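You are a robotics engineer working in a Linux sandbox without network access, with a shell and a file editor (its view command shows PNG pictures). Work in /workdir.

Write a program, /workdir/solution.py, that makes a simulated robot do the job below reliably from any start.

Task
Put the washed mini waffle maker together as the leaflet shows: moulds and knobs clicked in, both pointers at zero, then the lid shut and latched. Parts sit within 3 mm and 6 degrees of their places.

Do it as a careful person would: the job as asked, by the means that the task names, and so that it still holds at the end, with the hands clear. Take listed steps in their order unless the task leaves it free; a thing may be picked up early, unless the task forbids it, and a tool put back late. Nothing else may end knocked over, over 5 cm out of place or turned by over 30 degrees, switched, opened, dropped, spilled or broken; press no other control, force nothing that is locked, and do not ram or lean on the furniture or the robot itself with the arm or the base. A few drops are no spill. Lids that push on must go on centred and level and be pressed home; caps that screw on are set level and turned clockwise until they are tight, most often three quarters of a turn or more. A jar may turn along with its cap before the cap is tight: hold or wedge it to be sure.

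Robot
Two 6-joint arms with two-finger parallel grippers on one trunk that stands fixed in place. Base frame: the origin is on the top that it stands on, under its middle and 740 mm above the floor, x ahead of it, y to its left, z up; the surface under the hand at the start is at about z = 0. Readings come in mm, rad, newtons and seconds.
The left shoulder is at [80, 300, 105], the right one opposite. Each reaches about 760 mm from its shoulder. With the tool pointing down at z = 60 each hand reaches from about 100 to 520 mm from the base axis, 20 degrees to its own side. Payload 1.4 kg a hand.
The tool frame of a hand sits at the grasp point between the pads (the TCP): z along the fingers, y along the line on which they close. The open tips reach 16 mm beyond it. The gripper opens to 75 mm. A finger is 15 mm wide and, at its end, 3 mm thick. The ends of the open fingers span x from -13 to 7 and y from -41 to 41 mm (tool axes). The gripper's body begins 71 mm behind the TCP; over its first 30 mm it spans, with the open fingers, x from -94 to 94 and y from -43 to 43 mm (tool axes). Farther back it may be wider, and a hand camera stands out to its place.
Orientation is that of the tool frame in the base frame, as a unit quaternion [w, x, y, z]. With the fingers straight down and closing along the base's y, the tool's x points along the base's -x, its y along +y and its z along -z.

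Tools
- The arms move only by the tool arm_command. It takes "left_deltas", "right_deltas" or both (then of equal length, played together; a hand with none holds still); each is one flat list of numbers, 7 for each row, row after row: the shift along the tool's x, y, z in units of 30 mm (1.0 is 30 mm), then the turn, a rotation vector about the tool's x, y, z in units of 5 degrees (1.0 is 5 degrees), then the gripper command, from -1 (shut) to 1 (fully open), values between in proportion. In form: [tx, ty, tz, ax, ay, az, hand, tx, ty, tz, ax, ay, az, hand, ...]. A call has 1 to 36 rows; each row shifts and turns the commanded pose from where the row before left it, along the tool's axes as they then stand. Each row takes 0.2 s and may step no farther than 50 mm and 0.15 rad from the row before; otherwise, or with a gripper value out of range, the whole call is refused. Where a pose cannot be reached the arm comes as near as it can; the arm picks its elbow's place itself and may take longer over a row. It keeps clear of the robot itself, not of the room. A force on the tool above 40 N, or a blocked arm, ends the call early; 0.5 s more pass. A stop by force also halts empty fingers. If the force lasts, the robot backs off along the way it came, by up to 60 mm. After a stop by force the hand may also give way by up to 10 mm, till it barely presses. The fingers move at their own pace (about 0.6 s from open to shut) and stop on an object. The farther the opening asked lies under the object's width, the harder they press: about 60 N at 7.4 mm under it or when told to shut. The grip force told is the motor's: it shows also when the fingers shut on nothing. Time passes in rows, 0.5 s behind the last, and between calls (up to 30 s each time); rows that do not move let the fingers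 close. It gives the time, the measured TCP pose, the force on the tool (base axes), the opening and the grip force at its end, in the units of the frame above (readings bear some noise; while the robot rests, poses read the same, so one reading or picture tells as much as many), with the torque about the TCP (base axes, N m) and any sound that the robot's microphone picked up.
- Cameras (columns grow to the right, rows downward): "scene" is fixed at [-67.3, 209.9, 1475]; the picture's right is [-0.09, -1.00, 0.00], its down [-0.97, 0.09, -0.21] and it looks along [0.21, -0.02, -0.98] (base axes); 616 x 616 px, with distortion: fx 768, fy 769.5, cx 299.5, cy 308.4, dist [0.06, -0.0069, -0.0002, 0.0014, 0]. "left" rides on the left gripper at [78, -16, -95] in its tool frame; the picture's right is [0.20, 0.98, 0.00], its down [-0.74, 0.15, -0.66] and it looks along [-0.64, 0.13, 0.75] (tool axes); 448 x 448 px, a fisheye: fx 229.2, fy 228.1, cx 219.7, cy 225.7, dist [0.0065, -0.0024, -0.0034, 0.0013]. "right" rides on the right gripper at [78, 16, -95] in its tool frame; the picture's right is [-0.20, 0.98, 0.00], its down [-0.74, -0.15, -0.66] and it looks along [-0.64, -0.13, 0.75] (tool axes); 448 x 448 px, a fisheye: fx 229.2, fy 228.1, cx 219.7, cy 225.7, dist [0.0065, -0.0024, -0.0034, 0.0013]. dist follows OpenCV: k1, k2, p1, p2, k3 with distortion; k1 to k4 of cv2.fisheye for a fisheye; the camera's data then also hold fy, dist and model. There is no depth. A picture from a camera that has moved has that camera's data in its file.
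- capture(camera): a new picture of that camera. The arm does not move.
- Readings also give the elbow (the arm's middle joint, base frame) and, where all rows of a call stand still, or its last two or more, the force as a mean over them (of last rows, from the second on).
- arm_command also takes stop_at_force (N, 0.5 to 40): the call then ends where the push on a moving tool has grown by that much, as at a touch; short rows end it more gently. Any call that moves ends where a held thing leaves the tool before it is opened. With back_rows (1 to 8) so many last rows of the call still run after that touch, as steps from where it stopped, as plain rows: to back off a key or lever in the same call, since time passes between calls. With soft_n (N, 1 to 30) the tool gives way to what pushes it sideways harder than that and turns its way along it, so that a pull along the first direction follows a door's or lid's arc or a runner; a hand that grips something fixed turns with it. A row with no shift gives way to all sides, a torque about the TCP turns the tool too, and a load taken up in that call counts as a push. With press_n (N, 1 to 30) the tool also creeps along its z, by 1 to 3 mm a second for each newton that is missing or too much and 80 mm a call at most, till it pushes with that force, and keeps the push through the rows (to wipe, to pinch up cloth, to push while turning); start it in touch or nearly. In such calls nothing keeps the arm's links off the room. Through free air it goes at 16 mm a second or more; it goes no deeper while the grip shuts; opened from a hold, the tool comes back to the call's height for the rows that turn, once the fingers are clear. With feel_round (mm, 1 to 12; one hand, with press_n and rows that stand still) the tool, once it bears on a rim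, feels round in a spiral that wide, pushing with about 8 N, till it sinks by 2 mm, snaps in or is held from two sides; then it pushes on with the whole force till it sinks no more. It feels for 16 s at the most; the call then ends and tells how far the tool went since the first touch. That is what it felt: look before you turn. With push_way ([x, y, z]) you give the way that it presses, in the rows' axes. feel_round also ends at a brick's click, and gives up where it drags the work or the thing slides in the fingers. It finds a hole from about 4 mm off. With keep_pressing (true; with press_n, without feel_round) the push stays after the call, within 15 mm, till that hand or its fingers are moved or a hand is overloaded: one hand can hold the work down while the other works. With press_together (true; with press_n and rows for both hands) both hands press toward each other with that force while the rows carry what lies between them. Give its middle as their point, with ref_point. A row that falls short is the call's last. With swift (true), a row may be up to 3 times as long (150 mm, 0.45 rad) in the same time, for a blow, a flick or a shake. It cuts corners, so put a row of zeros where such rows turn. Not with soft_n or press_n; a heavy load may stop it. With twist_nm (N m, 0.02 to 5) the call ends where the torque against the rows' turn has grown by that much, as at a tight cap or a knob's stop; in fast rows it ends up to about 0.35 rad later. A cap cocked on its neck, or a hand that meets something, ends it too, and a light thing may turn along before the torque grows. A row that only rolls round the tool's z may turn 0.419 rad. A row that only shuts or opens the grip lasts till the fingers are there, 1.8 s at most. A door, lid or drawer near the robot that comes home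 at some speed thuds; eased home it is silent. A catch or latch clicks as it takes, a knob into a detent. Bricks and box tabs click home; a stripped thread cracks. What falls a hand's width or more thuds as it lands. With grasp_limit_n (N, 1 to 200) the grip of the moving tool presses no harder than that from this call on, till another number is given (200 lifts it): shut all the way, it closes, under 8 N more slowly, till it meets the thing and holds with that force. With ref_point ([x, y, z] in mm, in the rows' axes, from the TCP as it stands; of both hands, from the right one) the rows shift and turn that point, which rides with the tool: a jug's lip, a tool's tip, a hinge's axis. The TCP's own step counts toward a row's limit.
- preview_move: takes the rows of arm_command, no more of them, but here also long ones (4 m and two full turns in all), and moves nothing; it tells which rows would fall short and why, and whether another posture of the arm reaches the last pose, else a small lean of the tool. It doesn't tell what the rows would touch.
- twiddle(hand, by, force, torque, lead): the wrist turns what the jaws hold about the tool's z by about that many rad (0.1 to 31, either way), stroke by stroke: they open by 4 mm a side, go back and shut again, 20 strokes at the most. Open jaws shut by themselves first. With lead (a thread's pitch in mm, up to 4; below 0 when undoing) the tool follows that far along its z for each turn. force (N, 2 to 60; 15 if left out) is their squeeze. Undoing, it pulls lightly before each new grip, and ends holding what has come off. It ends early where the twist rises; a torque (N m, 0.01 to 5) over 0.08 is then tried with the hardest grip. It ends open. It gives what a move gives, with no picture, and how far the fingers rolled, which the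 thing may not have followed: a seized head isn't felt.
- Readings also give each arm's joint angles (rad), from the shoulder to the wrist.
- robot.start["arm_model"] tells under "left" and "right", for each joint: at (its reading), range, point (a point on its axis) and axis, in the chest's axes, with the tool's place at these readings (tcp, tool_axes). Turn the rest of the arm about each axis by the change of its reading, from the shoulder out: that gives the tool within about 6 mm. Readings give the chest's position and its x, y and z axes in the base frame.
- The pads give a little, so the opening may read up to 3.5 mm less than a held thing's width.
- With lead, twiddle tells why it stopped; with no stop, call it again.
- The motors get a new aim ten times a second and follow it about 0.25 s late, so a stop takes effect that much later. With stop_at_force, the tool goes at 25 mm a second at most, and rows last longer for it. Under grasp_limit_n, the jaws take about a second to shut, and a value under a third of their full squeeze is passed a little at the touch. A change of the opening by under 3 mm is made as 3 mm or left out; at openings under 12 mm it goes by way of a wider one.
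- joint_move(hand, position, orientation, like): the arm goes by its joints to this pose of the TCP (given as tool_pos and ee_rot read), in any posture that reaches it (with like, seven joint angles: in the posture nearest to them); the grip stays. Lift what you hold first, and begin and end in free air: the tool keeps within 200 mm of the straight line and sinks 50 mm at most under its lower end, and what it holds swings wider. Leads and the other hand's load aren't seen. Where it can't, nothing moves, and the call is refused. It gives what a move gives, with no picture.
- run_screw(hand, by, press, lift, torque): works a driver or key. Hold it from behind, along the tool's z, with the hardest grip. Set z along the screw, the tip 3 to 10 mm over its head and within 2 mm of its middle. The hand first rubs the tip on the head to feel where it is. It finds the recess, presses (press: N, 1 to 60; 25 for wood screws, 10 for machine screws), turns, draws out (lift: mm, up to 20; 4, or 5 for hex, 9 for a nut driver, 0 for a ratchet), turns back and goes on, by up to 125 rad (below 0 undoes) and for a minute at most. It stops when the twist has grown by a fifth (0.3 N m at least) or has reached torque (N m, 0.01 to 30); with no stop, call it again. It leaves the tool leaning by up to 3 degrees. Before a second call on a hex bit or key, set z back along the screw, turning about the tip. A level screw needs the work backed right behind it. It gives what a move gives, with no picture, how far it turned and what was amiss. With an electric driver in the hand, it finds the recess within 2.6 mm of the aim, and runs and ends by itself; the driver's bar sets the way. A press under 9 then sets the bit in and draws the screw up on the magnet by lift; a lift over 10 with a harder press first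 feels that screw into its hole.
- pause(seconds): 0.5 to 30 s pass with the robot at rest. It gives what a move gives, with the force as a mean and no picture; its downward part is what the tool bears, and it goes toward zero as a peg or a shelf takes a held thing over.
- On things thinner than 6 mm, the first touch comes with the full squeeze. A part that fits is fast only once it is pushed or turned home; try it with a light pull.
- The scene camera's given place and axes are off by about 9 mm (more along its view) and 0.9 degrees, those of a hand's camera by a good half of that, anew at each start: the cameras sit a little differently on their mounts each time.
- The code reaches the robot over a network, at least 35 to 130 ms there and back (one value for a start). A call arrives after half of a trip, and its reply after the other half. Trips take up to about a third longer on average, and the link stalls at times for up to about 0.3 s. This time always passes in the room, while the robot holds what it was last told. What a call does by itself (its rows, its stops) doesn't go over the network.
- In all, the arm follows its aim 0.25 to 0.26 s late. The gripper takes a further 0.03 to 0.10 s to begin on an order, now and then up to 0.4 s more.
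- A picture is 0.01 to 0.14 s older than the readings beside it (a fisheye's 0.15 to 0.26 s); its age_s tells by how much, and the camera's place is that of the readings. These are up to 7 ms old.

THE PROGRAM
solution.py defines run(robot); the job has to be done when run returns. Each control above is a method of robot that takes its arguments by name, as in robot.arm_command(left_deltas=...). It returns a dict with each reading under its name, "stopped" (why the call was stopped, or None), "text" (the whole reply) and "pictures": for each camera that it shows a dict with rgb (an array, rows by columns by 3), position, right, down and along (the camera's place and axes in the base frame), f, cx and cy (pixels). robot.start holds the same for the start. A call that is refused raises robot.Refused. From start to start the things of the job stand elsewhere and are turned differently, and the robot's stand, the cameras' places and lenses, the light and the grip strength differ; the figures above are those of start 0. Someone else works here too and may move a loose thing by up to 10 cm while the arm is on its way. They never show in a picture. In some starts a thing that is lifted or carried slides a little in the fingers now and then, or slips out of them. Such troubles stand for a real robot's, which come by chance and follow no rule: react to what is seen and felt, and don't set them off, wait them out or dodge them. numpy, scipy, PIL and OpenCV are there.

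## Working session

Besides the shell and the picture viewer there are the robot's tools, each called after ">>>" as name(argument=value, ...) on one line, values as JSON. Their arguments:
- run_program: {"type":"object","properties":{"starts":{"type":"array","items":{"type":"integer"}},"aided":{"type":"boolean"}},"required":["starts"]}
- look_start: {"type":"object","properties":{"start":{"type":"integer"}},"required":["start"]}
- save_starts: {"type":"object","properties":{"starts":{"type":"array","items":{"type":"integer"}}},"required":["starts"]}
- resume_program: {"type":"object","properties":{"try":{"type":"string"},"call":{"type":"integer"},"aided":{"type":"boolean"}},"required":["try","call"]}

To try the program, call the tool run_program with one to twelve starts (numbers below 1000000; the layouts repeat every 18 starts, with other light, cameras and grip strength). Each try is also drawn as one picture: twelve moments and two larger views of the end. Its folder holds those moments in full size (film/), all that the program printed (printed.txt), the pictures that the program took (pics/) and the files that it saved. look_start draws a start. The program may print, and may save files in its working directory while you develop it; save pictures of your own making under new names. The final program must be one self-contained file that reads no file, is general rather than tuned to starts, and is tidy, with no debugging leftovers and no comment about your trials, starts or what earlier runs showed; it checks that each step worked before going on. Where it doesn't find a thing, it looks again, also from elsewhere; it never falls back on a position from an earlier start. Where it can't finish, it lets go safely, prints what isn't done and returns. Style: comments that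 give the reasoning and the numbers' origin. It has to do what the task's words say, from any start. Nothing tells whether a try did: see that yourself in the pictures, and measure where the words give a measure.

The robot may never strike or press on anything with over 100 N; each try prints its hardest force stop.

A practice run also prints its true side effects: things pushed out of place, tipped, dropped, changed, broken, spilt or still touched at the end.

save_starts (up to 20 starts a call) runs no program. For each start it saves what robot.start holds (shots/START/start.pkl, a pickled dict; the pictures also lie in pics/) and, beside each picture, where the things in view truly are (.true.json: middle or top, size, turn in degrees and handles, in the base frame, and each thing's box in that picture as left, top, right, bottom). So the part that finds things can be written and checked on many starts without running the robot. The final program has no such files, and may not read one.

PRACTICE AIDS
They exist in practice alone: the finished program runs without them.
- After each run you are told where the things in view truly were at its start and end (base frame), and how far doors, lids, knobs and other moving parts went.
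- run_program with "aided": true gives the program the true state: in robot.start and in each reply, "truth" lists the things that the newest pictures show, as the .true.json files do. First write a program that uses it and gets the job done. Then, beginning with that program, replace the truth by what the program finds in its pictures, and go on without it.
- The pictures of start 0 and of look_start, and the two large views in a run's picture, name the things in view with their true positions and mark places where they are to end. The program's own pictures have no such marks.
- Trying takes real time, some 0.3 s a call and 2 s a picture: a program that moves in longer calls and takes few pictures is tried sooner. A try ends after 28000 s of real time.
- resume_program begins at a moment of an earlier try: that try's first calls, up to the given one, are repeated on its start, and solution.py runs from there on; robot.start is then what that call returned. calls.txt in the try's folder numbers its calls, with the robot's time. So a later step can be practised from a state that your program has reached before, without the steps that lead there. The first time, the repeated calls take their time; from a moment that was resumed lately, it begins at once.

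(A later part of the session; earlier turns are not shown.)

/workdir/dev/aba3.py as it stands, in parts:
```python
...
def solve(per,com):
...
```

```bash
cd /workdir
mkdir -p src && cat > src/10_geometry.py <<'E'
import cv2
import numpy as np
from scipy.ndimage import gaussian_filter1d
from scipy.optimize import least_squares
from scipy.spatial.transform import Rotation


class Trouble(Exception):
    """A step did not work; the text says what was seen or felt."""


# --------------------------------------------------------------------------- geometry
# Poses are 4x4 matrices. Lengths are in mm; angles are in degrees unless marked as rad.

def rot(vector):
    """Rotation matrix of a rotation vector (rad)."""
    return cv2.Rodrigues(np.asarray(vector, float).reshape(3, 1))[0]


def frame(turn=np.eye(3), place=(0, 0, 0)):
    pose = np.eye(4)
    pose[:3, :3], pose[:3, 3] = turn, place
    return pose


def shift(x=0.0, y=0.0, z=0.0):
    return frame(place=(x, y, z))


def spin(x=0.0, y=0.0, z=0.0):
    return frame(rot(np.radians([x, y, z])))


def inv(pose):
    return frame(pose[:3, :3].T, -pose[:3, :3].T @ pose[:3, 3])


def carry(pose, points):
    return np.asarray(points, float) @ pose[:3, :3].T + pose[:3, 3]


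def from_six(six):
    """Pose from a shift and a rotation vector (rad)."""
    return frame(rot(six[3:]), six[:3])


def to_six(pose):
    return np.r_[pose[:3, 3], Rotation.from_matrix(pose[:3, :3]).as_rotvec()]


def yaw_of(pose):
    return np.degrees(np.arctan2(pose[1, 0], pose[0, 0]))


def wrap(angle, period=360.0):
    return (angle + period / 2) % period - period / 2


def flat(x, y, yaw=0.0, z=0.0):
    """Pose of a thing that stands level."""
    return shift(x, y, z) @ spin(z=yaw)


def gap(a, b):
    """Level distance between two poses."""
    return float(np.hypot(*(a[:2, 3] - b[:2, 3])))


def tool_down(place, yaw=0.0, pitch=0.0):
    """Tool pose with the fingers down, swung forward by pitch toward the heading yaw.
    The hand's camera then sits behind the fingers and looks along the heading."""
    return flat(place[0], place[1], yaw, place[2]) @ spin(y=180 - pitch)

E
cat > src/20_arm.py <<'E'

# --------------------------------------------------------------------------- the arms

JOINTS = [0, 1, 3, 4, 5, 6]     # the readings list seven angles; the third is not a joint
# Friction lets each joint rest up to this far behind its command (rad). A joint that is always
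# eased in from the same side lags by the same amount, so the tool repeats to about 0.5 mm.
# The elbow comes from the other side than the shoulder: their lags then cancel at the tool.
APPROACH = np.array([1, 1, -1, 1, 1, 1])
DEAD_BAND = np.array([0.006, 0.024, 0.013, 0.019, 0.016, 0.016])
BACK_OFF = -APPROACH * np.array([0.020, 0.060, 0.045, 0.050, 0.045, 0.045])
EASE = (0.6, 0.3, 0.13, 0.05, 0.015, 0.0)
STRAIGHT_ELBOW = 0.42           # rad; the arm is stretched out at 0.24
MIRROR = np.diag([1.0, -1.0, 1.0, 1.0])
LEFT_MOUNT = frame(rot(np.radians([-34.4, -28.0, 74.8])), (78, -16, -95.5))
MOUNT = {"left": LEFT_MOUNT, "right": MIRROR @ LEFT_MOUNT @ np.diag([-1.0, 1.0, 1.0, 1.0])}


class Kinematics:
    """The arm as its motors see it, from robot.start["arm_model"]."""

    def __init__(self, model, chest):
        self.rest = np.array(model["at"])[JOINTS]
        self.limits = np.array(model["range"])[JOINTS]
        self.limits[2, 0] = STRAIGHT_ELBOW
        self.points = np.array(model["point"])[JOINTS] + chest
        axes = np.array(model["axis"])[JOINTS]
        self.axes = axes / np.linalg.norm(axes, axis=1, keepdims=True)
        u, _, vt = np.linalg.svd(np.array(model["tool_axes"]).T)
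        self.tool = frame(u @ vt, np.array(model["tcp"]) + chest)

    def forward(self, q, jacobian=False):
        turn, place = np.eye(3), np.zeros(3)
        axes, points = np.zeros((6, 3)), np.zeros((6, 3))
        for i in range(6):
            axes[i], points[i] = turn @ self.axes[i], turn @ self.points[i] + place
            turn = turn @ rot(self.axes[i] * (q[i] - self.rest[i]))
            place = points[i] - turn @ self.points[i]
        pose = frame(turn, place) @ self.tool
        if jacobian:
            return pose, np.vstack([np.cross(axes, pose[:3, 3] - points).T, axes.T])
        return pose

    def inverse(self, pose, q):
        """Joint angles near q that give the pose, or None."""
        weight = np.array([1, 1, 1, 200, 200, 200.0])       # 200 mm: the wrist's length
        for _ in range(40):
            now, jacobian = self.forward(q, True)
            turn = Rotation.from_matrix(pose[:3, :3] @ now[:3, :3].T).as_rotvec()
            error = np.r_[pose[:3, 3] - now[:3, 3], turn] * weight
            if np.abs(error).max() < 0.01:
                return q
            jacobian *= weight[:, None]
            step = np.linalg.solve(jacobian.T @ jacobian + 4 * np.eye(6), jacobian.T @ error)
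            q = q + step * min(1.0, 0.4 / np.abs(step).max())
            q[2] = max(q[2], 0.27)                          # keep the elbow up
        return None

    def room(self, q):
        """Least distance of a joint from its limit (rad)."""
        return min((q - self.limits[:, 0]).min(), (self.limits[:, 1] - q).min())


class Arm:
    """One arm with its gripper and camera.

    The motors' readings are off by a constant for each joint and a small lean of the base, and
    the camera is off on its mount. These are measured from pictures; every pose that goes in or
    out of this class is a true one.
    """

    def __init__(self, robot, hand):
        self.robot, self.hand = robot, hand
        self.kin = Kinematics(robot.start["arm_model"][hand], np.array(robot.start["chest position"]))
        self.foot = self.kin.points[0, :2]
        self.offsets, self.base, self.mount = np.zeros(6), np.eye(4), MOUNT[hand]
        self.lag = APPROACH * DEAD_BAND
        self.opening = 75.0
        self.q = self.kin.rest
        self.aim = self.q_aim = None        # the command, which rows are relative to
        self.read(robot.start)

    # ---- model

    def model(self, q):
        return self.base @ self.kin.forward(q + self.offsets)

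    @property
    def pose(self):
        return self.model(self.q)

    def joints(self, pose, margin=0.07):
        """Joint angles for a true pose, or None. The margin leaves room for BACK_OFF."""
        guess = self.kin.rest.copy()
        way = pose[:2, 3] - self.foot
        guess[0] = -np.arctan2(way[1], way[0])
        guess[5] = np.radians(wrap(np.degrees(guess[0] + np.arctan2(-pose[0, 1], pose[1, 1]))))
        q = self.kin.inverse(inv(self.base) @ pose, guess)
        if q is None or self.kin.room(q - self.offsets) < margin:
            return None
        return q - self.offsets

    def above(self, q, height):
        """Joint angles that lie this high over q and from which shoulder and elbow alone, each
        going its APPROACH way, bring the tool straight down to q."""
        for _ in range(4):
            pose, jacobian = self.kin.forward(q + self.offsets, True)
            way = pose[:2, 3] - self.foot
            out = way @ jacobian[:2, 1:3] / np.linalg.norm(way)
            step = np.array([0, -1, np.clip(out[0] / out[1], 0, 0.6), 0, 0, 0])
            q = q + step * height / 4 / (jacobian[2] @ step)
        return q

    # ---- calls to the robot

    def read(self, reply):
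        self.reply = reply
        w, x, y, z = reply[self.hand + "_ee_rot"]
        self.reading = frame(Rotation.from_quat([x, y, z, w]).as_matrix(), reply[self.hand + "_tool_pos"])
        angles = np.array(reply[self.hand + "_joint angles"])[JOINTS]
        q = self.kin.inverse(self.reading, angles)      # the tool's place is the steadier reading
        self.q = angles if q is None else q
        self.width = reply[self.hand + "_gripper_width"]
        self.force = np.array(reply[self.hand + "_wrist_force"])
        return reply

    def sync(self):
        """Make the command known again: stops and presses move it. Needs free air."""
        q = np.clip(self.q, self.kin.limits[:, 0] + 0.01, self.kin.limits[:, 1] - 0.01)
        self.aim, self.q_aim = self.kin.forward(q), q
        x, y, z, w = Rotation.from_matrix(self.aim[:3, :3]).as_quat()
        self.read(self.robot.joint_move(hand=self.hand, position=self.aim[:3, 3].tolist(),
                                        orientation=[float(w), float(x), float(y), float(z)]))

    def send(self, steps, **options):
        """Play steps (shift and rotation vector in the tool's axes) with the present opening."""
        grip = float(np.clip(self.opening / 37.5 - 1, -1, 1))
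        rows = [[*(step[:3] / 30).tolist(), *(np.degrees(step[3:]) / 5).tolist(), grip] for step in steps]
        for i in range(0, len(rows), 36):
            reply = self.robot.arm_command(**{self.hand + "_deltas": sum(rows[i:i + 36], [])}, **options)
            self.read(reply)
            if reply["stopped"]:
                self.aim, self.q_aim = self.reading, self.q
                break
        return reply

    def play(self, path, **options):
        """Command a list of joint angles, a row for each, or more where the step is long."""
        steps = []
        for q in path:
            q = np.clip(q, self.kin.limits[:, 0] + 0.005, self.kin.limits[:, 1] - 0.005)
            six = to_six(inv(self.aim) @ self.kin.forward(q))
            count = int(max(np.linalg.norm(six[:3]) / 42, np.linalg.norm(six[3:]) / 0.13)) + 1
            for between in np.linspace(self.q_aim, q, count + 1)[1:]:
                pose = self.kin.forward(between)
                steps.append(to_six(inv(self.aim) @ pose))
                self.aim = pose
            self.q_aim = q
        return self.send(steps, **options)

    def move(self, path, **options):
        """Play a path through free air."""
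        reply = self.play(path, **options)
        if reply["stopped"]:
            raise Trouble("the %s arm was stopped: %s" % (self.hand, reply["stopped"]))
        return reply

    def grip(self, opening, rows=3, **options):
        self.opening = opening
        return self.send(np.zeros((rows, 6)), **options)

    # ---- moves

    def line(self, start, goal, step=12.0):
        """Joint path along a straight line between two true poses."""
        six = to_six(inv(start) @ goal)
        count = int(max(np.linalg.norm(six[:3]) / step, np.linalg.norm(six[3:]) / 0.1)) + 1
        path = [self.joints(start @ from_six(six * (i + 1) / count), 0.0) for i in range(count)]
        return [q for q in path if q is not None]

    def raised(self, q, height):
        """q lifted to at least this height; where the wrist is at its limit the tool tips up."""
        pose = self.model(q)
        if pose[2, 3] >= height:
            return q
        lifted = shift(z=height - pose[2, 3]) @ pose
        high = self.kin.inverse(inv(self.base) @ lifted, q + self.offsets)
        if high is not None and self.kin.room(high - self.offsets) > 0.01:
            return high - self.offsets
        return self.above(q, height - pose[2, 3])

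    def travel(self, goal, height):
        """Path that rises to the height, crosses over and comes down on the joint angles goal."""
        def column(q):
            z = self.model(q)[2, 3]
            return [q] + [self.raised(q, level) for level in np.arange(height, z, -20.0)[::-1]]
        up, down = column(self.q), column(goal)
        count = int(np.abs(down[-1] - up[-1]).max() / 0.09) + 1
        across = [self.raised(q, height) for q in np.linspace(up[-1], down[-1], count + 1)[1:-1]]
        return up[1:] + across + down[::-1]

    def settle(self, q, tolerance=np.inf, height=None):
        """Come to rest at q from the APPROACH side, learning the lag until the tool is within
        tolerance. With a height, travel there first."""
        for attempt in range(5):
            back = q + BACK_OFF
            path = [(self.q_aim + back) / 2] if height is None or attempt else self.travel(back, height)
            self.move(path + [back, back] + [q + self.lag + (BACK_OFF - self.lag) * e for e in EASE])
            miss = np.linalg.norm(self.pose[:3, 3] - self.model(q)[:3, 3])
            if miss > 25:
                raise Trouble("the %s hand stays %.0f mm from its aim" % (self.hand, miss))
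            usual = APPROACH * DEAD_BAND
            self.lag = np.clip(self.lag + 0.7 * (q - self.q), usual - 0.02, usual + 0.02)
            if miss < tolerance * (1 + attempt / 4):
                return

    def descend(self, q, **options):
        """From a settled pose given by above(), go down to q: the other joints stay stuck."""
        start, goal = self.q_aim.copy(), self.q_aim.copy()
        goal[1:3] = (q + self.lag)[1:3]
        return self.play([goal + (start - goal) * e for e in (0.85, 0.65, 0.45) + EASE[1:]], **options)

    def look(self):
        return View(self, self.robot.capture(camera=self.hand)["pictures"][self.hand])

E
cat > src/30_vision.py <<'E'

# --------------------------------------------------------------------------- pictures and edges
# There is no depth, but every thing's shape is known. A thing is found by laying short pieces of
# its edges ("marks") over a picture and moving them until they lie on the picture's edges.
# A mark is a row: point (3), direction along the edge (3), direction across it (3), kind, half length.

LINE, BRIGHTER, DARKER, EITHER = 0, 1, -1, 2    # a dark line, or a step toward the "across" side


def edge(start, end, across, kind, spacing=9.0):
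    start, end = np.array(start, float), np.array(end, float)
    length = np.linalg.norm(end - start)
    count = max(1, round(length / spacing))
    return np.array([np.r_[start + (end - start) * (i + 0.5) / count, (end - start) / length, across,
                           kind, length / count / 2] for i in range(count)])


def rectangle(half_x, half_y, z, side, kind, corner=2.0, spacing=9.0):
    """The four straight sides; "across" points outward (side 1) or inward (side -1)."""
    x, y = half_x - corner, half_y - corner
    return np.vstack([edge((s * half_x, -y, z), (s * half_x, y, z), (s * side, 0, 0), kind, spacing)
                      for s in (1, -1)] +
                     [edge((-x, s * half_y, z), (x, s * half_y, z), (0, s * side, 0), kind, spacing)
                      for s in (1, -1)])


def circle(radius, z, side, kind, count=16):
    angles = (np.arange(count) + 0.5) * 2 * np.pi / count
    return np.array([[radius * c, radius * s, z, -s, c, 0, side * c, side * s, 0, kind, 1.5]
                     for c, s in zip(np.cos(angles), np.sin(angles))])


def moved(pose, marks):
    turn = pose[:3, :3].T
    return np.hstack([carry(pose, marks[:, :3]), marks[:, 3:6] @ turn, marks[:, 6:9] @ turn, marks[:, 9:]])


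def facing(marks, eye):
    """Sine of the angle under which the eye sees the wall that each mark's "across" stands on."""
    sight = eye - marks[:, :3]
    return (sight * marks[:, 6:9]).sum(1) / np.linalg.norm(sight, axis=1)


# Outline of the left hand's fingers as its camera sees it, in the tool's axes with the fingers
# shut: side, ends of the edge, outward direction, least opening at which it shows.
FINGER_EDGES = [
    (1, (6.2, 22.56, -65.8), (6.09, 22.67, -52.96), (0, 1, 0), 0),
    (1, (6.37, 21.28, -48.15), (6.97, 5.02, -10.86), (0, 1, 0), 0),
    (1, (7.24, 4.42, -4.47), (7.22, 1.43, 12.13), (0, 1, 0), 0),
    (1, (-50.11, 2.84, -34.51), (-7.18, -0.33, 10.75), (0, -1, 0), 8),
    (1, (6.98, -23.46, -65.38), (6.59, -33.85, -65.48), (0, 0, 1), 55),
    (-1, (4.7, -26.02, -57.76), (4.93, -8.0, -15.08), (0, -1, 0), 0),
    (-1, (4.68, -6.44, -8.86), (4.5, -3.12, 10.0), (0, -1, 0), 0),
    (-1, (-51.64, -1.65, -36.15), (-9.7, 0.91, 10.59), (0, 1, 0), 44),
    (-1, (1.12, -24.05, -63.19), (-25.18, -23.73, -63.36), (0, -1, -0.3), 44)]
FINGER_HULL = np.array([[7, 0, 16], [7, 3, 16], [-3, 0, 16], [-3, 3, 16], [7, 27, -60], [-55, 27, -60],
                        [-55, 0, -40], [7, 0, -70], [7, 27, -72]], float)


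class View:
    """A picture of a hand's fisheye camera, with the readings that belong to it."""

    def __init__(self, arm, picture):
        self.arm, self.q, self.width = arm, arm.q.copy(), arm.width
        self.rgb = np.ascontiguousarray(picture["rgb"])
        self.gray = self.rgb.astype(np.float32).mean(2)
        self.focal = np.array([picture["f"], picture["fy"]])
        self.centre = np.array([picture["cx"], picture["cy"]])
        self.dist = picture["dist"]
        self._free = None

    @property
    def camera(self):
        return self.arm.model(self.q) @ self.arm.mount

    def project(self, camera, points):
        local = (np.asarray(points, float) - camera[:3, 3]) @ camera[:3, :3]
        radius = np.hypot(local[..., 0], local[..., 1]) + 1e-9
        angle = np.arctan2(radius, local[..., 2])
        square, k = np.minimum(angle, 1.4) ** 2, self.dist
        bent = angle * (1 + square * (k[0] + square * (k[1] + square * (k[2] + square * k[3]))))
        return local[..., :2] * (bent / radius)[..., None] * self.focal + self.centre

    @property
    def free(self):
        """Pixels inside the lens's circle that show neither the fingers nor the gripper's body."""
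        if self._free is None:
            mask = np.ones(self.gray.shape, np.uint8)
            cv2.circle(mask, tuple(np.round(self.centre).astype(int).tolist()), 252, 0, -1)
            body = [[x, y, z] for x in (-94, 8) for y in (-43, 0, 43) for z in (-68, -150)]
            fingers = [(FINGER_HULL + [0, self.width / 2, 0]) * [1, side, 1] for side in (1, -1)]
            for solid in fingers + [body]:
                outline = cv2.convexHull(self.project(self.arm.mount, solid).astype(np.int32))
                cv2.fillConvexPoly(mask, outline, 1)
            mask[[0, -1]] = mask[:, [0, -1]] = 1
            self._free = cv2.dilate(mask, np.ones((7, 7), np.uint8)) == 0
        return self._free

    def shows(self, camera, points):
        pixel = np.round(self.project(camera, points)).astype(int).clip(0, len(self.gray) - 1)
        return self.free[pixel[..., 1], pixel[..., 0]]

    def sample(self, image, pixels, how=cv2.INTER_CUBIC):
        grid = pixels.reshape(len(pixels), -1, 2).astype(np.float32)
        values = cv2.remap(image, grid, None, how, borderMode=cv2.BORDER_REPLICATE)
        return values.reshape(pixels.shape[:-1] + image.shape[2:])

    def find_edges(self, camera, marks, reach):
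        """For each mark, the best edge of its kind within reach (pixels) across it: its place,
        the direction across in the picture, and its contrast relative to the brightness there."""
        blur, fine = max(0.8, reach / 5), 0.5
        along = marks[:, None, 3:6] * marks[:, 10, None, None] * np.linspace(-0.8, 0.8, 5)[:, None]
        pixels = self.project(camera, marks[:, None, :3] + along)
        across = (pixels[:, 4] - pixels[:, 0])[:, ::-1] * [-1, 1]
        across /= np.linalg.norm(across, axis=1, keepdims=True) + 1e-9
        side = self.project(camera, marks[:, :3] + marks[:, 6:9] / 2) - pixels[:, 2]
        across *= np.where((side * across).sum(1, keepdims=True) < 0, -1, 1)
        steps = np.arange(-reach - 3, reach + 3.01, fine)
        profile = self.sample(self.gray, pixels[:, :, None] + across[:, None, None] * steps[:, None]).mean(1)
        slope = gaussian_filter1d(profile, blur / fine, order=1) * blur / fine
        bend = gaussian_filter1d(profile, blur / fine, order=2) * (blur / fine) ** 2
        kind = marks[:, 9:10]
        signal = np.where(kind == LINE, bend, np.where(kind == EITHER, np.abs(slope), slope * kind))
        contrast = (signal - (kind == LINE) * np.abs(slope) / 2) / (gaussian_filter1d(profile, 6) + 10)
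        peak = (signal >= np.roll(signal, 1, 1)) & (signal > np.roll(signal, -1, 1)) & (np.abs(steps) <= reach)
        merit = np.where(peak, contrast * np.exp(-0.5 * (steps / reach) ** 2), 0)
        row, best = np.arange(len(marks)), merit.argmax(1).clip(1, len(steps) - 2)
        before, top, after = (signal[row, best + i] for i in (-1, 0, 1))
        offset = steps[best] + fine * np.clip((before - after) / np.minimum(2 * (before + after) - 4 * top, -1e-9), -1, 1)
        return pixels[:, 2] + across * offset[:, None], across, np.where(merit[row, best] > 0, contrast[row, best], 0)


class Fit:
    """A thing's pose after fitting its marks to one or more views.

    sights(pose) lists (view, camera, marks in the thing's own frame). The pose may leave the prior
    by about spread (mm and degrees, in the thing's axes). The search narrows by reaches.
    """

    def __init__(self, sights, prior, spread, reaches, start=None, faint=0.04):
        stiffness = 1 / np.r_[spread[:3], np.radians(spread[3:])] ** 2
        nudges = [from_six(six) for six in np.diag([0.1, 0.1, 0.1, 0.001, 0.001, 0.001])]
        self.pose = prior if start is None else start
        self.share, self.count, self.error = 0.0, 0, np.full(6, np.inf)
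        for reach in reaches:
            rows = []
            for view, camera, marks in sights(self.pose):
                if len(marks):
                    local = inv(self.pose) @ camera
                    found, across, contrast = view.find_edges(local, marks, reach)
                    misses = [((view.project(inv(nudge) @ local, marks[:, :3]) - found) * across).sum(1)
                              for nudge in [np.eye(4)] + nudges]
                    rows.append(np.column_stack([contrast] + misses))
            if not rows:
                return
            rows = np.vstack(rows)
            trust, miss = np.minimum(rows[:, 0] / faint, 1), rows[:, 1]
            slopes = (rows[:, 2:] - miss[:, None]) / [0.1, 0.1, 0.1, 0.001, 0.001, 0.001]
            off, step = to_six(inv(prior) @ self.pose), np.zeros(6)
            for scale in reach * np.array([0.6, 0.4, 0.3, 0.2, 0.2, 0.2]):
                # Cauchy weights: marks that found the wrong edge soon count for nothing.
                weight = trust ** 2 / (1 + ((miss + slopes @ step) / scale) ** 2) / (2 * scale) ** 2
                normal = slopes.T @ (slopes * weight[:, None]) + np.diag(stiffness)
                step = -np.linalg.solve(normal, slopes.T @ (weight * miss) + stiffness * off)
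            self.pose = self.pose @ from_six(step)
        self.hits = (np.abs(miss + slopes @ step) < 0.7) & (trust > 0.5)
        self.share, self.count = self.hits.mean(), int(self.hits.sum())
        self.covariance = np.linalg.inv(normal)
        self.error = np.sqrt(np.diag(self.covariance))


def calibrate_mount(arm, views):
    """Where the camera sits on the hand, from the outline of the dark fingers at several openings."""
    mirror = np.eye(4) if arm.hand == "left" else MIRROR
    nominal = MOUNT[arm.hand]
    # The fitted thing is the hand, in a frame at the nominal camera, where the mount's errors arise.
    sights = [(view, np.eye(4), moved(inv(nominal) @ mirror, np.vstack(
        [moved(shift(y=side * view.width / 2), edge(a, b, out, BRIGHTER, 6.0))
         for side, a, b, out, least in FINGER_EDGES if view.width >= least]))) for view in views]
    fit = Fit(lambda pose: sights, np.eye(4), (6, 6, 6, 0.5, 0.5, 0.5), (25, 15, 8, 4, 3, 2), faint=0.15)
    if fit.share < 0.5:
        raise Trouble("the %s camera does not make out its fingers" % arm.hand)
    arm.mount = nominal @ inv(fit.pose)
    for view in views:
        view._free = None
    return fit

E
cat > src/40_maker.py <<'E'

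# --------------------------------------------------------------------------- the maker
# Its frame: origin on the table under the middle of the base's four mould seats, x away from the
# panel, y away from the lid. The sizes were measured from pictures of it.

FLOOR = 38.5                # height of the plates, on which the parts sit
RIM = 3.0                   # height of the rims round the seats
LID_SEATS = shift(0.5, -183.3, -0.8)
PANEL = 38.6
CORNERS = [(1, 1), (1, -1), (-1, 1), (-1, -1)]


def seat_marks():
    """The walls of the seats' rims, which show as dark lines."""
    z = FLOOR + RIM / 2
    mould = np.vstack([rectangle(27.35, 27.35, z, -1, LINE), rectangle(30.05, 30.05, z, 1, LINE)])
    cup = np.vstack([circle(13.4, z, -1, LINE, 14), circle(15.9, z, 1, LINE, 14)])
    trough = np.vstack([rectangle(11.35, 34.45, z, -1, LINE), rectangle(14.0, 37.05, z, 1, LINE)])
    return np.vstack([moved(shift(35 * x, 35 * y), mould) for x, y in CORNERS] +
                     [moved(LID_SEATS @ shift(35 * x, 35 * y), mould) for x, y in CORNERS] +
                     [moved(shift(84 * x, 57.8 * y), cup) for x, y in CORNERS] +
                     [moved(shift(84 * x), trough) for x in (1, -1)])


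SEAT_MARKS = seat_marks()


def maker_sight(view, pose):
    eye = carry(inv(pose), view.camera[:3, 3])
    marks = SEAT_MARKS
    # A wall shows as a line only if it is about half a pixel wide or more.
    wide = facing(marks, eye) * RIM * view.focal[0] / np.linalg.norm(marks[:, :3] - eye, axis=1)
    marks = marks[wide > 0.55]
    return view, view.camera, marks[view.shows(inv(pose) @ view.camera, marks[:, :3])]


def plan_view(view, camera, centre, half, z, step):
    """Pixels of the points of a level square grid; rows run along x, columns along y."""
    offsets = np.arange(-half, half + step / 2, step)
    x, y = np.meshgrid(centre[0] + offsets, centre[1] + offsets, indexing="ij")
    points = np.stack([x, y, np.full_like(x, z)], -1)
    return points, view.project(camera, points)


def search_maker(view):
    """Find the maker anywhere in a view: match the pattern of its rims, seen from above, then fit."""
    step, half = 2.0, 380
    points, pixels = plan_view(view, view.camera, view.arm.model(view.q)[:2, 3], half, FLOOR, step)
    log = np.log(view.gray + 10)
    lines = np.clip(cv2.morphologyEx(cv2.GaussianBlur(log, (0, 0), 0.7), cv2.MORPH_BLACKHAT, np.ones((5, 5))), 0, 0.25)
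    seen = view.shows(view.camera, points)
    plan = view.sample(cv2.GaussianBlur(lines, (0, 0), 0.7), pixels, cv2.INTER_LINEAR) * seen
    weight = cv2.GaussianBlur(seen.astype(np.float32), (0, 0), 6) + 1e-3
    plan = cv2.GaussianBlur((plan - cv2.GaussianBlur(plan, (0, 0), 6) / weight) * seen, (0, 0), 1.5)
    middle, size, guesses = shift(y=-88), 100, []
    for yaw in range(-30, 31, 3):
        for scale in (0.93, 1.0, 1.07):     # the camera's height is not yet known well
            cells = np.round(carry(spin(z=yaw) @ inv(middle), SEAT_MARKS[:, :3]) * scale / step).astype(int) + size
            pattern = np.zeros((2 * size + 1,) * 2, np.float32)
            np.add.at(pattern, (cells[:, 0], cells[:, 1]), 1)
            score = cv2.matchTemplate(plan, pattern, cv2.TM_CCORR)
            i, j = np.unravel_index(score.argmax(), score.shape)
            eye = view.camera[:3, 3]
            x, y, z = eye + (points[i + size, j + size] - eye) / scale
            guesses.append((score[i, j], flat(x, y, yaw, z - FLOOR) @ inv(middle)))
    guesses.sort(key=lambda guess: -guess[0])
    fits = [Fit(lambda pose: [maker_sight(view, pose)], guess, (20, 20, 20, 5, 5, 5), (10, 6, 4, 3, 2, 2))
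            for _, guess in guesses[:12]]
    return max(fits, key=lambda fit: fit.count)

E
cat > dev/build.py <<'E'
import glob,sys
s=''.join(open(f).read() for f in sorted(glob.glob('/workdir/src/*.py'))).rstrip()+'\n'
open('/workdir/core.py','w').write(s)
if len(sys.argv)>1: open('/workdir/solution.py','w').write(s)
E
cat > dev/u.py <<'E'
import sys,pickle,glob,time; sys.path.insert(0,'/workdir')
from core import *
np.set_printoptions(precision=2,suppress=True,linewidth=170)
class Fake:
    def __init__(s,start): s.start=start
def draw(view,sights=(),k=2,gam=.7):
    im=cv2.resize((255*(view.rgb/255.)**gam).astype(np.uint8),None,fx=k,fy=k,interpolation=cv2.INTER_CUBIC)
    for s in sights:
        cam,m=s[0],s[1]; hits=s[2] if len(s)>2 and len(s[2])==len(m) else np.ones(len(m),bool)
        for u,h in zip(view.project(cam,m[:,:3]),hits): cv2.circle(im,tuple((((u+.5)*k-.5)*16).astype(int).tolist()),16,(0,255,0) if h else (255,0,255),-1,cv2.LINE_AA,4)
    return np.ascontiguousarray(im[::-1,::-1])
def save(f,ims,cols=None):
    if isinstance(ims,list):
        cols=cols or len(ims); ims=list(ims)
        while len(ims)%cols: ims.append(ims[0]*0)
        ims=np.vstack([np.hstack(ims[i:i+cols]) for i in range(0,len(ims),cols)])
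    cv2.imwrite(f,ims[...,::-1])
E
cat > dev/t11.py <<'E'
from u import *
for f in sorted(glob.glob('runs/006_start*/log.pkl')):
    L=pickle.load(open(f,'rb')); arm=Arm(Fake(L['start']),'left'); V=[]
    for tag,h,qc,r,p in L['log']:
        if h=='left': arm.read(r); V.append((tag,View(arm,p)))
    t=time.time(); ft=calibrate_mount(arm,[v for t_,v in V if t_=='table' or v.width<60]); print(f,round(ft.share,2),arm.mount[:3,3]-LEFT_MOUNT[:3,3],ft.error[:3],time.time()-t)
    for tag,v in V[:10]:
        t=time.time(); ft=search_maker(v); print('   %.2f %d'%(ft.share,ft.count),ft.pose[:3,3].round(),round(yaw_of(ft.pose)),end='')
    print(time.time()-t)
E
python dev/build.py && python dev/t11.py
```

```text
runs/006_start0/log.pkl 0.68 [ 4.6  -4.53 -3.72] [0.3  0.22 0.1 ] 0.0861201286315918
   0.93 199 [408. 532.   2.] -2   0.92 167 [409. 529.   6.] -2   0.97 166 [402. 533.   0.] -2   0.96 204 [411. 522.   7.] -2   0.92 89 [409. 526.   7.] -2   0.95 199 [407. 530.   3.] -2   0.91 191 [405. 530.   6.] -2   0.92 142 [404. 534.   3.] -2   0.95 198 [413. 526.   8.] -2   0.98 171 [405. 530.   6.] -20.42328786849975586
runs/006_start2/log.pkl 0.77 [-6.24 -1.98  3.16] [0.26 0.19 0.08] 0.08542275428771973
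   0.97 204 [383. 410.  -1.] 12   0.95 181 [377. 412.  -1.] 12   0.97 148 [379. 417.  -2.] 12   0.97 197 [374. 410.  -1.] 12   0.76 76 [373. 416.  -3.] 12   0.95 147 [381. 410.  -1.] 11   0.90 180 [378. 410.  -1.] 11   0.96 151 [377. 416.  -2.] 12   0.96 198 [379. 406.  -3.] 11   0.98 167 [380. 415.  -2.] 120.4479992389678955
runs/006_start3/log.pkl 0.67 [-0.47 -0.64 -5.06] [0.3  0.22 0.1 ] 0.08781790733337402
   0.92 182 [419. 528.   3.] -4   0.92 155 [421. 522.   7.] -4   0.96 156 [413. 526.   2.] -4   0.93 185 [425. 516.   6.] -4   0.68 60 [423. 522.   4.] -3   0.94 183 [419. 526.   4.] -4   0.82 166 [417. 524.   6.] -4   0.81 131 [416. 527.   4.] -4   0.88 180 [426. 520.   9.] -4   0.97 152 [417. 522.   7.] -40.4168281555175781
runs/006_start5/log.pkl 0.7 [-5.55 -0.95  9.92] [0.26 0.2  0.08] 0.09170341491699219
   0.96 202 [389. 427.   0.] 1   0.91 180 [389. 422.  -0.] 2   0.98 147 [385. 425.   1.] 2   0.94 194 [392. 420.  -3.] 1   0.87 89 [389. 422.  -4.] 2   0.96 154 [389. 429.  -0.] 1   0.83 168 [389. 420.   0.] 1   0.91 150 [386. 425.  -0.] 2   0.95 190 [393. 424.   1.] 1   0.95 156 [385. 422.   1.] 20.4585754871368408
runs/006_start6/log.pkl 0.72 [-6.01  4.77  1.8 ] [0.27 0.19 0.08] 0.09209418296813965
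   0.96 183 [415. 498.   1.] 4   0.91 154 [402. 506.   3.] 5   0.94 152 [410. 521.   4.] 5   0.95 189 [390. 496.  -3.] 5   0.74 75 [391. 505.  -5.] 5   0.97 171 [408. 497.  -1.] 4   0.84 160 [400. 510.   3.] 4   0.95 125 [407. 518.   4.] 5   0.95 197 [406. 484.  -5.] 3   0.97 183 [399. 517.   6.] 50.4677085876464844
runs/006_start9/log.pkl 0.72 [ 3.08 -2.97 -0.44] [0.27 0.22 0.09] 0.09570598602294922
   0.93 198 [401. 502.   1.] -5   0.94 179 [404. 496.   3.] -5   0.97 152 [395. 497.  -0.] -5   0.96 198 [409. 492.   4.] -5   0.92 87 [406. 495.   3.] -4   0.95 188 [403. 502.   2.] -5   0.89 185 [401. 496.   3.] -5   0.91 147 [398. 499.   0.] -4   0.95 199 [409. 499.   7.] -5   0.98 190 [399. 493.   2.] -50.4479844570159912
```

```bash
cd /workdir && cat >> src/40_maker.py <<'E'

def calibrate_arm(arm, sightings):
    """Joint offsets, lean of the base and the maker's place from (joint angles, camera pose in the
    maker's frame) pairs. The maker stands level on the table, which fixes heights and tilts."""
    foot = shift(*arm.foot)
    # Spread of the unknowns: six joints and two leans (rad), the base's height (mm).
    spread = np.array([0.01, 0.03, 0.03, 0.03, 0.03, 0.08, 0.015, 0.015, 3.0])

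    def misses(values):
        arm.offsets = values[:6]
        arm.base = foot @ from_six(np.r_[0, 0, values[8], values[6:8], 0]) @ inv(foot)
        maker = flat(*values[9:])
        errors = [to_six(inv(maker @ camera @ inv(arm.mount)) @ arm.model(q)) for q, camera in sightings]
        return np.r_[(np.array(errors) / [0.7, 0.7, 0.7, 0.004, 0.004, 0.004]).ravel(), values[:9] / spread]

    q, camera = sightings[0]
    first = arm.model(q) @ arm.mount @ inv(camera)
    best = least_squares(misses, np.r_[np.zeros(9), first[:2, 3], yaw_of(first)], loss="soft_l1",
                         x_scale=np.r_[spread, 5, 5, 1])
    return flat(*best.x[9:]), np.sqrt(np.mean(misses(best.x) ** 2))

E
python dev/build.py && cat > solution.py <<'E'
import sys,time,pickle; sys.path.insert(0,'/workdir')
from core import *
np.set_printoptions(precision=1,suppress=True,linewidth=160)
def run(robot):
    arm=Arm(robot,'left'); arm.sync(); log=[]
    def look(tag):
        p=robot.capture(camera='left'); log.append((tag,arm.reply,p['pictures']['left'],p.get('truth'))); return View(arm,p['pictures']['left'])
    def go(p,yaw,pit,w=75,h=110,tol=np.inf):
        for dp in range(0,40,3):
            q=arm.joints(tool_down(p,yaw,pit+dp))
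            if q is not None: break
        else: print('no',p,yaw); return False
        arm.opening=w; arm.settle(q,tol,h); return True
    V=[]
    for r,az,w,dy in [(250,-15,75,0),(230,-50,50,0),(250,-78,0,0),(400,-68,25,0),(390,-42,75,0),(490,-48,0,0),(490,-25,50,0),(220,25,25,0)]:
        p=np.r_[arm.foot+r*np.array([np.cos(np.radians(az)),np.sin(np.radians(az))]),135]
        if go(p,az+dy,0,w): V.append(look('survey'))
    ft=calibrate_mount(arm,V); print('mount',ft.share,arm.mount[:3,3]-LEFT_MOUNT[:3,3])
    go((330,340,130),0,3); v=look('maker'); ft=search_maker(v); S=[(v.q,inv(ft.pose)@v.camera)]; W,e=calibrate_arm(arm,S); print(ft.share,e)
    for p,y,pit in [((10,-20,130),0,10),((-100,-30,120),30,0),((-30,-190,120),-15,0),((-30,-190,110),55,3),((-60,-50,120),-65,3),((30,-130,170),10,22)]:
        if go(carry(W,p),yaw_of(W)+y,pit):
            v=look('maker'); ft=Fit(lambda P:[maker_sight(v,P)],W,(20,20,20,5,5,5),(10,6,4,3,2,2))
            if ft.share<.7: ft=search_maker(v)
            S.append((v.q,inv(ft.pose)@v.camera)); W,e=calibrate_arm(arm,S); print('%.2f %.2f'%(ft.share,e),end=' ')
    print(); print(arm.offsets*1e3,to_six(arm.base)[3:]*1e3,W[:3,3],yaw_of(W))
    tr=robot.start['truth']; mk=tr[0]; Wt=flat(*mk['centre'][:2],mk['yaw']+90)@shift(23.5,11.5)
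    az=lambda P:np.degrees(np.arctan2(*(P[:2,3]-arm.foot)[::-1])); foot=shift(*arm.foot)
    G=foot@spin(z=az(W)-az(Wt))@inv(foot); print('tie',(G@Wt)[:3,3]-W[:3,3],yaw_of(G@Wt)-yaw_of(W))
    seen={}
    for t in tr[1:]:
        n=t['name']; P=G@flat(*t['centre'][:2],t['yaw']+90); r=np.hypot(*(P[:2,3]-arm.foot))
        if n not in('mini mould','drip trough','corner cup','heat knob','timer knob') or not 170<r<520: continue
        seen[n]=seen.get(n,0)+1
        if seen[n]>2: continue
        yaw=az(P)+wrap(yaw_of(P)-az(P),90 if 'mould' in n else 180) if ('mould' in n or 'trough' in n) else az(P)
        for z in (85,50):
            if go((P[0,3],P[1,3],z),yaw,5,75,110 if z>80 else None): look(n)
    pickle.dump(dict(start=robot.start,log=log,W=W,G=G,cal=(arm.offsets,arm.base,arm.mount)),open('log.pkl','wb'))
E
```

```text
(no output)
```

>>> run_program(starts=[0,4,7,10], aided=true)

```text
start 0: the program ran to its end; ended at 108 s after 55 calls; force stops 0; side effects: none; picture: runs/009_start0/film.png
truly, at the start (base frame, mm): mini waffle maker middle [382.0, 513.0, 28.0], turned -92.0 degrees; drip trough middle [260.0, 326.0, 8.0], turned -91.0 degrees; drip trough middle [153.0, 271.0, 8.0], turned -58.0 degrees; corner cup middle [180.0, 443.0, 8.0], turned -62.0 degrees; corner cup middle [256.0, 239.0, 8.0], turned -72.0 degrees; corner cup middle [358.0, 185.0, 8.0], turned -87.0 degrees; corner cup middle [485.0, 183.0, 8.0], turned -100.0 degrees; mini mould middle [132.0, 112.0, 7.0], turned -80.0 degrees; mini mould middle [239.0, 34.0, 7.0], turned -120.0 degrees; mini mould middle [416.0, 185.0, 7.0], turned -95.0 degrees; mini mould middle [339.0, 13.0, 7.0], turned -100.0 degrees; mini mould middle [380.0, 90.0, 7.0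], turned -81.0 degrees; mini mould middle [418.0, 4.0, 7.0], turned -90.0 degrees; mini mould middle [532.0, 89.0, 7.0], turned -96.0 degrees; mini mould middle [520.0, 10.0, 7.0], turned -98.0 degrees; heat knob middle [312.0, 207.0, 9.0], turned -92.0 degrees
truly, at the end (base frame, mm): mini waffle maker middle [382.0, 513.0, 28.0], turned -92.0 degrees; drip trough middle [260.0, 326.0, 8.0], turned -91.0 degrees; corner cup middle [180.0, 443.0, 8.0], turned -62.0 degrees; corner cup middle [256.0, 239.0, 8.0], turned -72.0 degrees; corner cup middle [358.0, 185.0, 8.0], turned -87.0 degrees; corner cup middle [485.0, 183.0, 8.0], turned -100.0 degrees; mini mould middle [132.0, 112.0, 7.0], turned -80.0 degrees; mini mould middle [239.0, 34.0, 7.0], turned -120.0 degrees; mini mould middle [416.0, 185.0, 7.0], turned -95.0 degrees; mini mould middle [339.0, 13.0, 7.0], turned -100.0 degrees; mini mould middle [380.0, 90.0, 7.0], turned -81.0 degrees; mini mould middle [418.0, 4.0, 7.0], turned -90.0 degrees; mini mould middle [532.0, 89.0, 7.0], turned -96.0 degrees; mini mould middle [520.0, 10.0, 7.0], turned -98.0 degrees; heat knob middle [312.0, 207.0, 9.0], turned -92.0 degrees; timer knob middle [247.0, 133.0, 9.0], turned -87.0 degrees
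mount 0.6546052631578947 [ 4.7 -4.3 -3.6]
0.9886363636363636 0.28109221564538084
0.95 0.54 0.98 0.69 0.96 0.68 0.88 0.69 0.94 0.65 0.94 0.68 
[  0.   12.5  -6.4  44.4 -28.6  -0.2] [  5.  -21.8   0. ] [396.7 514.4   0. ] -2.2994776294033468
tie [10.7  6.8  0. ] -0.10041461002950491

start 4: the program ran to its end; ended at 117 s after 59 calls; force stops 0; side effects: none; picture: runs/009_start4/film.png
truly, at the start (base frame, mm): mini waffle maker middle [390.0, 415.0, 28.0], turned -87.0 degrees; drip trough middle [274.0, 220.0, 8.0], turned -91.0 degrees; drip trough middle [281.0, 134.0, 8.0], turned -98.0 degrees; corner cup middle [202.0, 230.0, 8.0], turned -65.0 degrees; corner cup middle [225.0, 130.0, 8.0], turned -58.0 degrees; corner cup middle [442.0, 109.0, 8.0], turned -97.0 degrees; corner cup middle [411.0, 35.0, 8.0], turned -91.0 degrees; mini mould middle [166.0, 36.0, 7.0], turned -93.0 degrees; mini mould middle [155.0, -100.0, 7.0], turned -117.0 degrees; mini mould middle [258.0, -9.0, 7.0], turned -70.0 degrees; mini mould middle [272.0, -102.0, 7.0], turned -91.0 degrees; mini mould middle [430.0, -26.0, 7.0], turned -88.0 degrees; mini mould middle [408.0, -99.0, 7.0], turned -84.0 degrees; mini mould middle [553.0, -19.0, 7.0], turned -93.0 degrees; mini mould middle [518.0, -97.0, 7.0], turned -102.0 degrees; heat knob middle [356.0, 1.0, 9.0], turned -66.0 degrees
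truly, at the end (base frame, mm): mini waffle maker middle [390.0, 415.0, 28.0], turned -87.0 degrees; drip trough middle [274.0, 220.0, 8.0], turned -91.0 degrees; drip trough middle [281.0, 134.0, 8.0], turned -98.0 degrees; corner cup middle [202.0, 230.0, 8.0], turned -65.0 degrees; corner cup middle [442.0, 109.0, 8.0], turned -97.0 degrees; corner cup middle [411.0, 35.0, 8.0], turned -91.0 degrees; mini mould middle [166.0, 36.0, 7.0], turned -93.0 degrees; mini mould middle [155.0, -100.0, 7.0], turned -117.0 degrees; mini mould middle [258.0, -9.0, 7.0], turned -70.0 degrees; mini mould middle [272.0, -102.0, 7.0], turned -91.0 degrees; mini mould middle [430.0, -26.0, 7.0], turned -88.0 degrees; mini mould middle [408.0, -99.0, 7.0], turned -84.0 degrees; mini mould middle [553.0, -19.0, 7.0], turned -93.0 degrees; mini mould middle [518.0, -97.0, 7.0], turned -102.0 degrees; heat knob middle [356.0, 1.0, 9.0], turned -66.0 degrees; timer knob middle [145.0, 128.0, 9.0], turned -129.0 degrees
mount 0.6875 [-6.   4.9  2.2]
0.9743589743589743 0.0968951386784139
0.98 0.50 0.97 0.61 0.97 0.69 0.94 0.68 0.93 0.68 0.97 0.72 
[  0.   13.9  -9.1  21.6   7.4 -42.7] [  1.7 -16.9   0. ] [408.4 426.3   0. ] 2.6594453487856096
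tie [4.4 1.6 0. ] 0.3739226541603

start 7: the program ran to its end; ended at 111 s after 59 calls; force stops 0; side effects: none; picture: runs/009_start7/film.png
truly, at the start (base frame, mm): mini waffle maker middle [354.0, 390.0, 28.0], turned -81.0 degrees; drip trough middle [267.0, 227.0, 8.0], turned -90.0 degrees; drip trough middle [266.0, 131.0, 8.0], turned -96.0 degrees; corner cup middle [173.0, 211.0, 8.0], turned -67.0 degrees; corner cup middle [200.0, 114.0, 8.0], turned -92.0 degrees; corner cup middle [327.0, 80.0, 8.0], turned -68.0 degrees; corner cup middle [495.0, 82.0, 8.0], turned -100.0 degrees; mini mould middle [149.0, 14.0, 7.0], turned -92.0 degrees; mini mould middle [146.0, -82.0, 7.0], turned -103.0 degrees; mini mould middle [254.0, -40.0, 7.0], turned -61.0 degrees; mini mould middle [338.0, -56.0, 7.0], turned -104.0 degrees; mini mould middle [425.0, -12.0, 7.0], turned -81.0 degrees; mini mould middle [418.0, -96.0, 7.0], turned -90.0 degrees; mini mould middle [576.0, -35.0, 7.0], turned -90.0 degrees; mini mould middle [491.0, -96.0, 7.0], turned -87.0 degrees; heat knob middle [215.0, 36.0, 9.0], turned -57.0 degrees
truly, at the end (base frame, mm): mini waffle maker middle [354.0, 390.0, 28.0], turned -81.0 degrees; drip trough middle [267.0, 227.0, 8.0], turned -90.0 degrees; drip trough middle [266.0, 131.0, 8.0], turned -96.0 degrees; corner cup middle [200.0, 114.0, 8.0], turned -92.0 degrees; corner cup middle [327.0, 80.0, 8.0], turned -68.0 degrees; corner cup middle [495.0, 82.0, 8.0], turned -100.0 degrees; mini mould middle [149.0, 14.0, 7.0], turned -92.0 degrees; mini mould middle [146.0, -82.0, 7.0], turned -103.0 degrees; mini mould middle [254.0, -40.0, 7.0], turned -61.0 degrees; mini mould middle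 [338.0, -56.0, 7.0], turned -104.0 degrees; mini mould middle [425.0, -12.0, 7.0], turned -81.0 degrees; mini mould middle [418.0, -96.0, 7.0], turned -90.0 degrees; mini mould middle [576.0, -35.0, 7.0], turned -90.0 degrees; mini mould middle [491.0, -96.0, 7.0], turned -87.0 degrees; heat knob middle [304.0, 26.0, 9.0], turned -52.0 degrees; timer knob middle [351.0, 15.0, 9.0], turned -72.0 degrees
mount 0.6710526315789473 [-2.7  1.2 -2. ]
0.8839779005524862 0.34184817972579856
0.93 0.50 0.95 0.60 0.94 0.65 0.86 0.69 0.91 0.71 0.94 0.74 
[  0.    3.2  11.9  46.1  18.6 -22.2] [  5.6 -19.2   0. ] [360.8 404.9   0. ] 9.124450865577955
tie [13.1  4.6  0. ] 0.6785882383039556

start 10: the program ran to its end; ended at 99 s after 51 calls; force stops 0; side effects: none; picture: runs/009_start10/film.png
truly, at the start (base frame, mm): mini waffle maker middle [371.0, 412.0, 28.0], turned -88.0 degrees; drip trough middle [264.0, 232.0, 8.0], turned -95.0 degrees; drip trough middle [135.0, 220.0, 8.0], turned -57.0 degrees; corner cup middle [328.0, 112.0, 8.0], turned -114.0 degrees; corner cup middle [188.0, 107.0, 8.0], turned -86.0 degrees; corner cup middle [462.0, 118.0, 8.0], turned -76.0 degrees; corner cup middle [497.0, 61.0, 8.0], turned -117.0 degrees; mini mould middle [127.0, 34.0, 7.0], turned -67.0 degrees; mini mould middle [181.0, -80.0, 7.0], turned -113.0 degrees; mini mould middle [328.0, -22.0, 7.0], turned -95.0 degrees; mini mould middle [323.0, -102.0, 7.0], turned -90.0 degrees; mini mould middle [413.0, 42.0, 7.0], turned -60.0 degrees; mini mould middle [418.0, -67.0, 7.0], turned -97.0 degrees; mini mould middle [576.0, -5.0, 7.0], turned -63.0 degrees; mini mould middle [583.0, -114.0, 7.0], turned -110.0 degrees; heat knob middle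 [107.0, 154.0, 9.0], turned -99.0 degrees
truly, at the end (base frame, mm): mini waffle maker middle [371.0, 412.0, 28.0], turned -88.0 degrees; drip trough middle [135.0, 220.0, 8.0], turned -57.0 degrees; corner cup middle [188.0, 107.0, 8.0], turned -86.0 degrees; corner cup middle [462.0, 118.0, 8.0], turned -76.0 degrees; corner cup middle [497.0, 61.0, 8.0], turned -117.0 degrees; mini mould middle [127.0, 34.0, 7.0], turned -67.0 degrees; mini mould middle [181.0, -80.0, 7.0], turned -113.0 degrees; mini mould middle [328.0, -22.0, 7.0], turned -95.0 degrees; mini mould middle [323.0, -102.0, 7.0], turned -90.0 degrees; mini mould middle [413.0, 42.0, 7.0], turned -60.0 degrees; mini mould middle [418.0, -67.0, 7.0], turned -97.0 degrees; mini mould middle [576.0, -5.0, 7.0], turned -63.0 degrees; mini mould middle [583.0, -114.0, 7.0], turned -110.0 degrees; heat knob middle [107.0, 154.0, 9.0], turned -99.0 degrees; raspberry middle [403.0, -270.0, 14.0], turned 63.0 degrees; raspberry middle [353.0, -270.0, 14.0], turned -78.0 degrees
mount 0.6907894736842105 [ 1.6  0.8 -3.5]
0.9685863874345549 0.2341179098292988
0.95 0.36 0.98 0.44 0.97 0.55 0.95 0.56 0.94 0.55 0.98 0.58 
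[  0.    5.7 -21.   -6.8  14.2   9.1] [  4.8 -11.5   0. ] [400.  421.6   0. ] 1.643433633179205
tie [-4.3 -1.6  0. ] -0.36745767752464964
```

```bash
cd /workdir && cat > dev/t12.py <<'E'
from u import *
ims=[]
for s in (0,10):
    L=pickle.load(open(f'runs/009_start{s}/log.pkl','rb')); print([l[0] for l in L['log'][15:]])
    seen=set()
    for i,(tag,r,p,t) in enumerate(L['log']):
        if i>=15 and (i-15)%2==1:
            im=p['rgb'][::-1,::-1][220:420,130:330]; ims.append(cv2.resize((255*(im/255.)**.8).astype(np.uint8),None,fx=1.8,fy=1.8,interpolation=cv2.INTER_CUBIC))
save('v/a.png',ims,4)
L=pickle.load(open(f'runs/009_start7/log.pkl','rb'))
save('v/b.png',[np.ascontiguousarray(l[2]['rgb'][::-1,::-1]) for l in L['log'][:8]],4)
E
python dev/t12.py
```

```text
['drip trough', 'drip trough', 'corner cup', 'corner cup', 'corner cup', 'corner cup', 'mini mould', 'mini mould', 'mini mould', 'mini mould', 'heat knob', 'heat knob']
['drip trough', 'drip trough', 'corner cup', 'corner cup', 'corner cup', 'corner cup', 'mini mould', 'mini mould', 'mini mould', 'mini mould']
```

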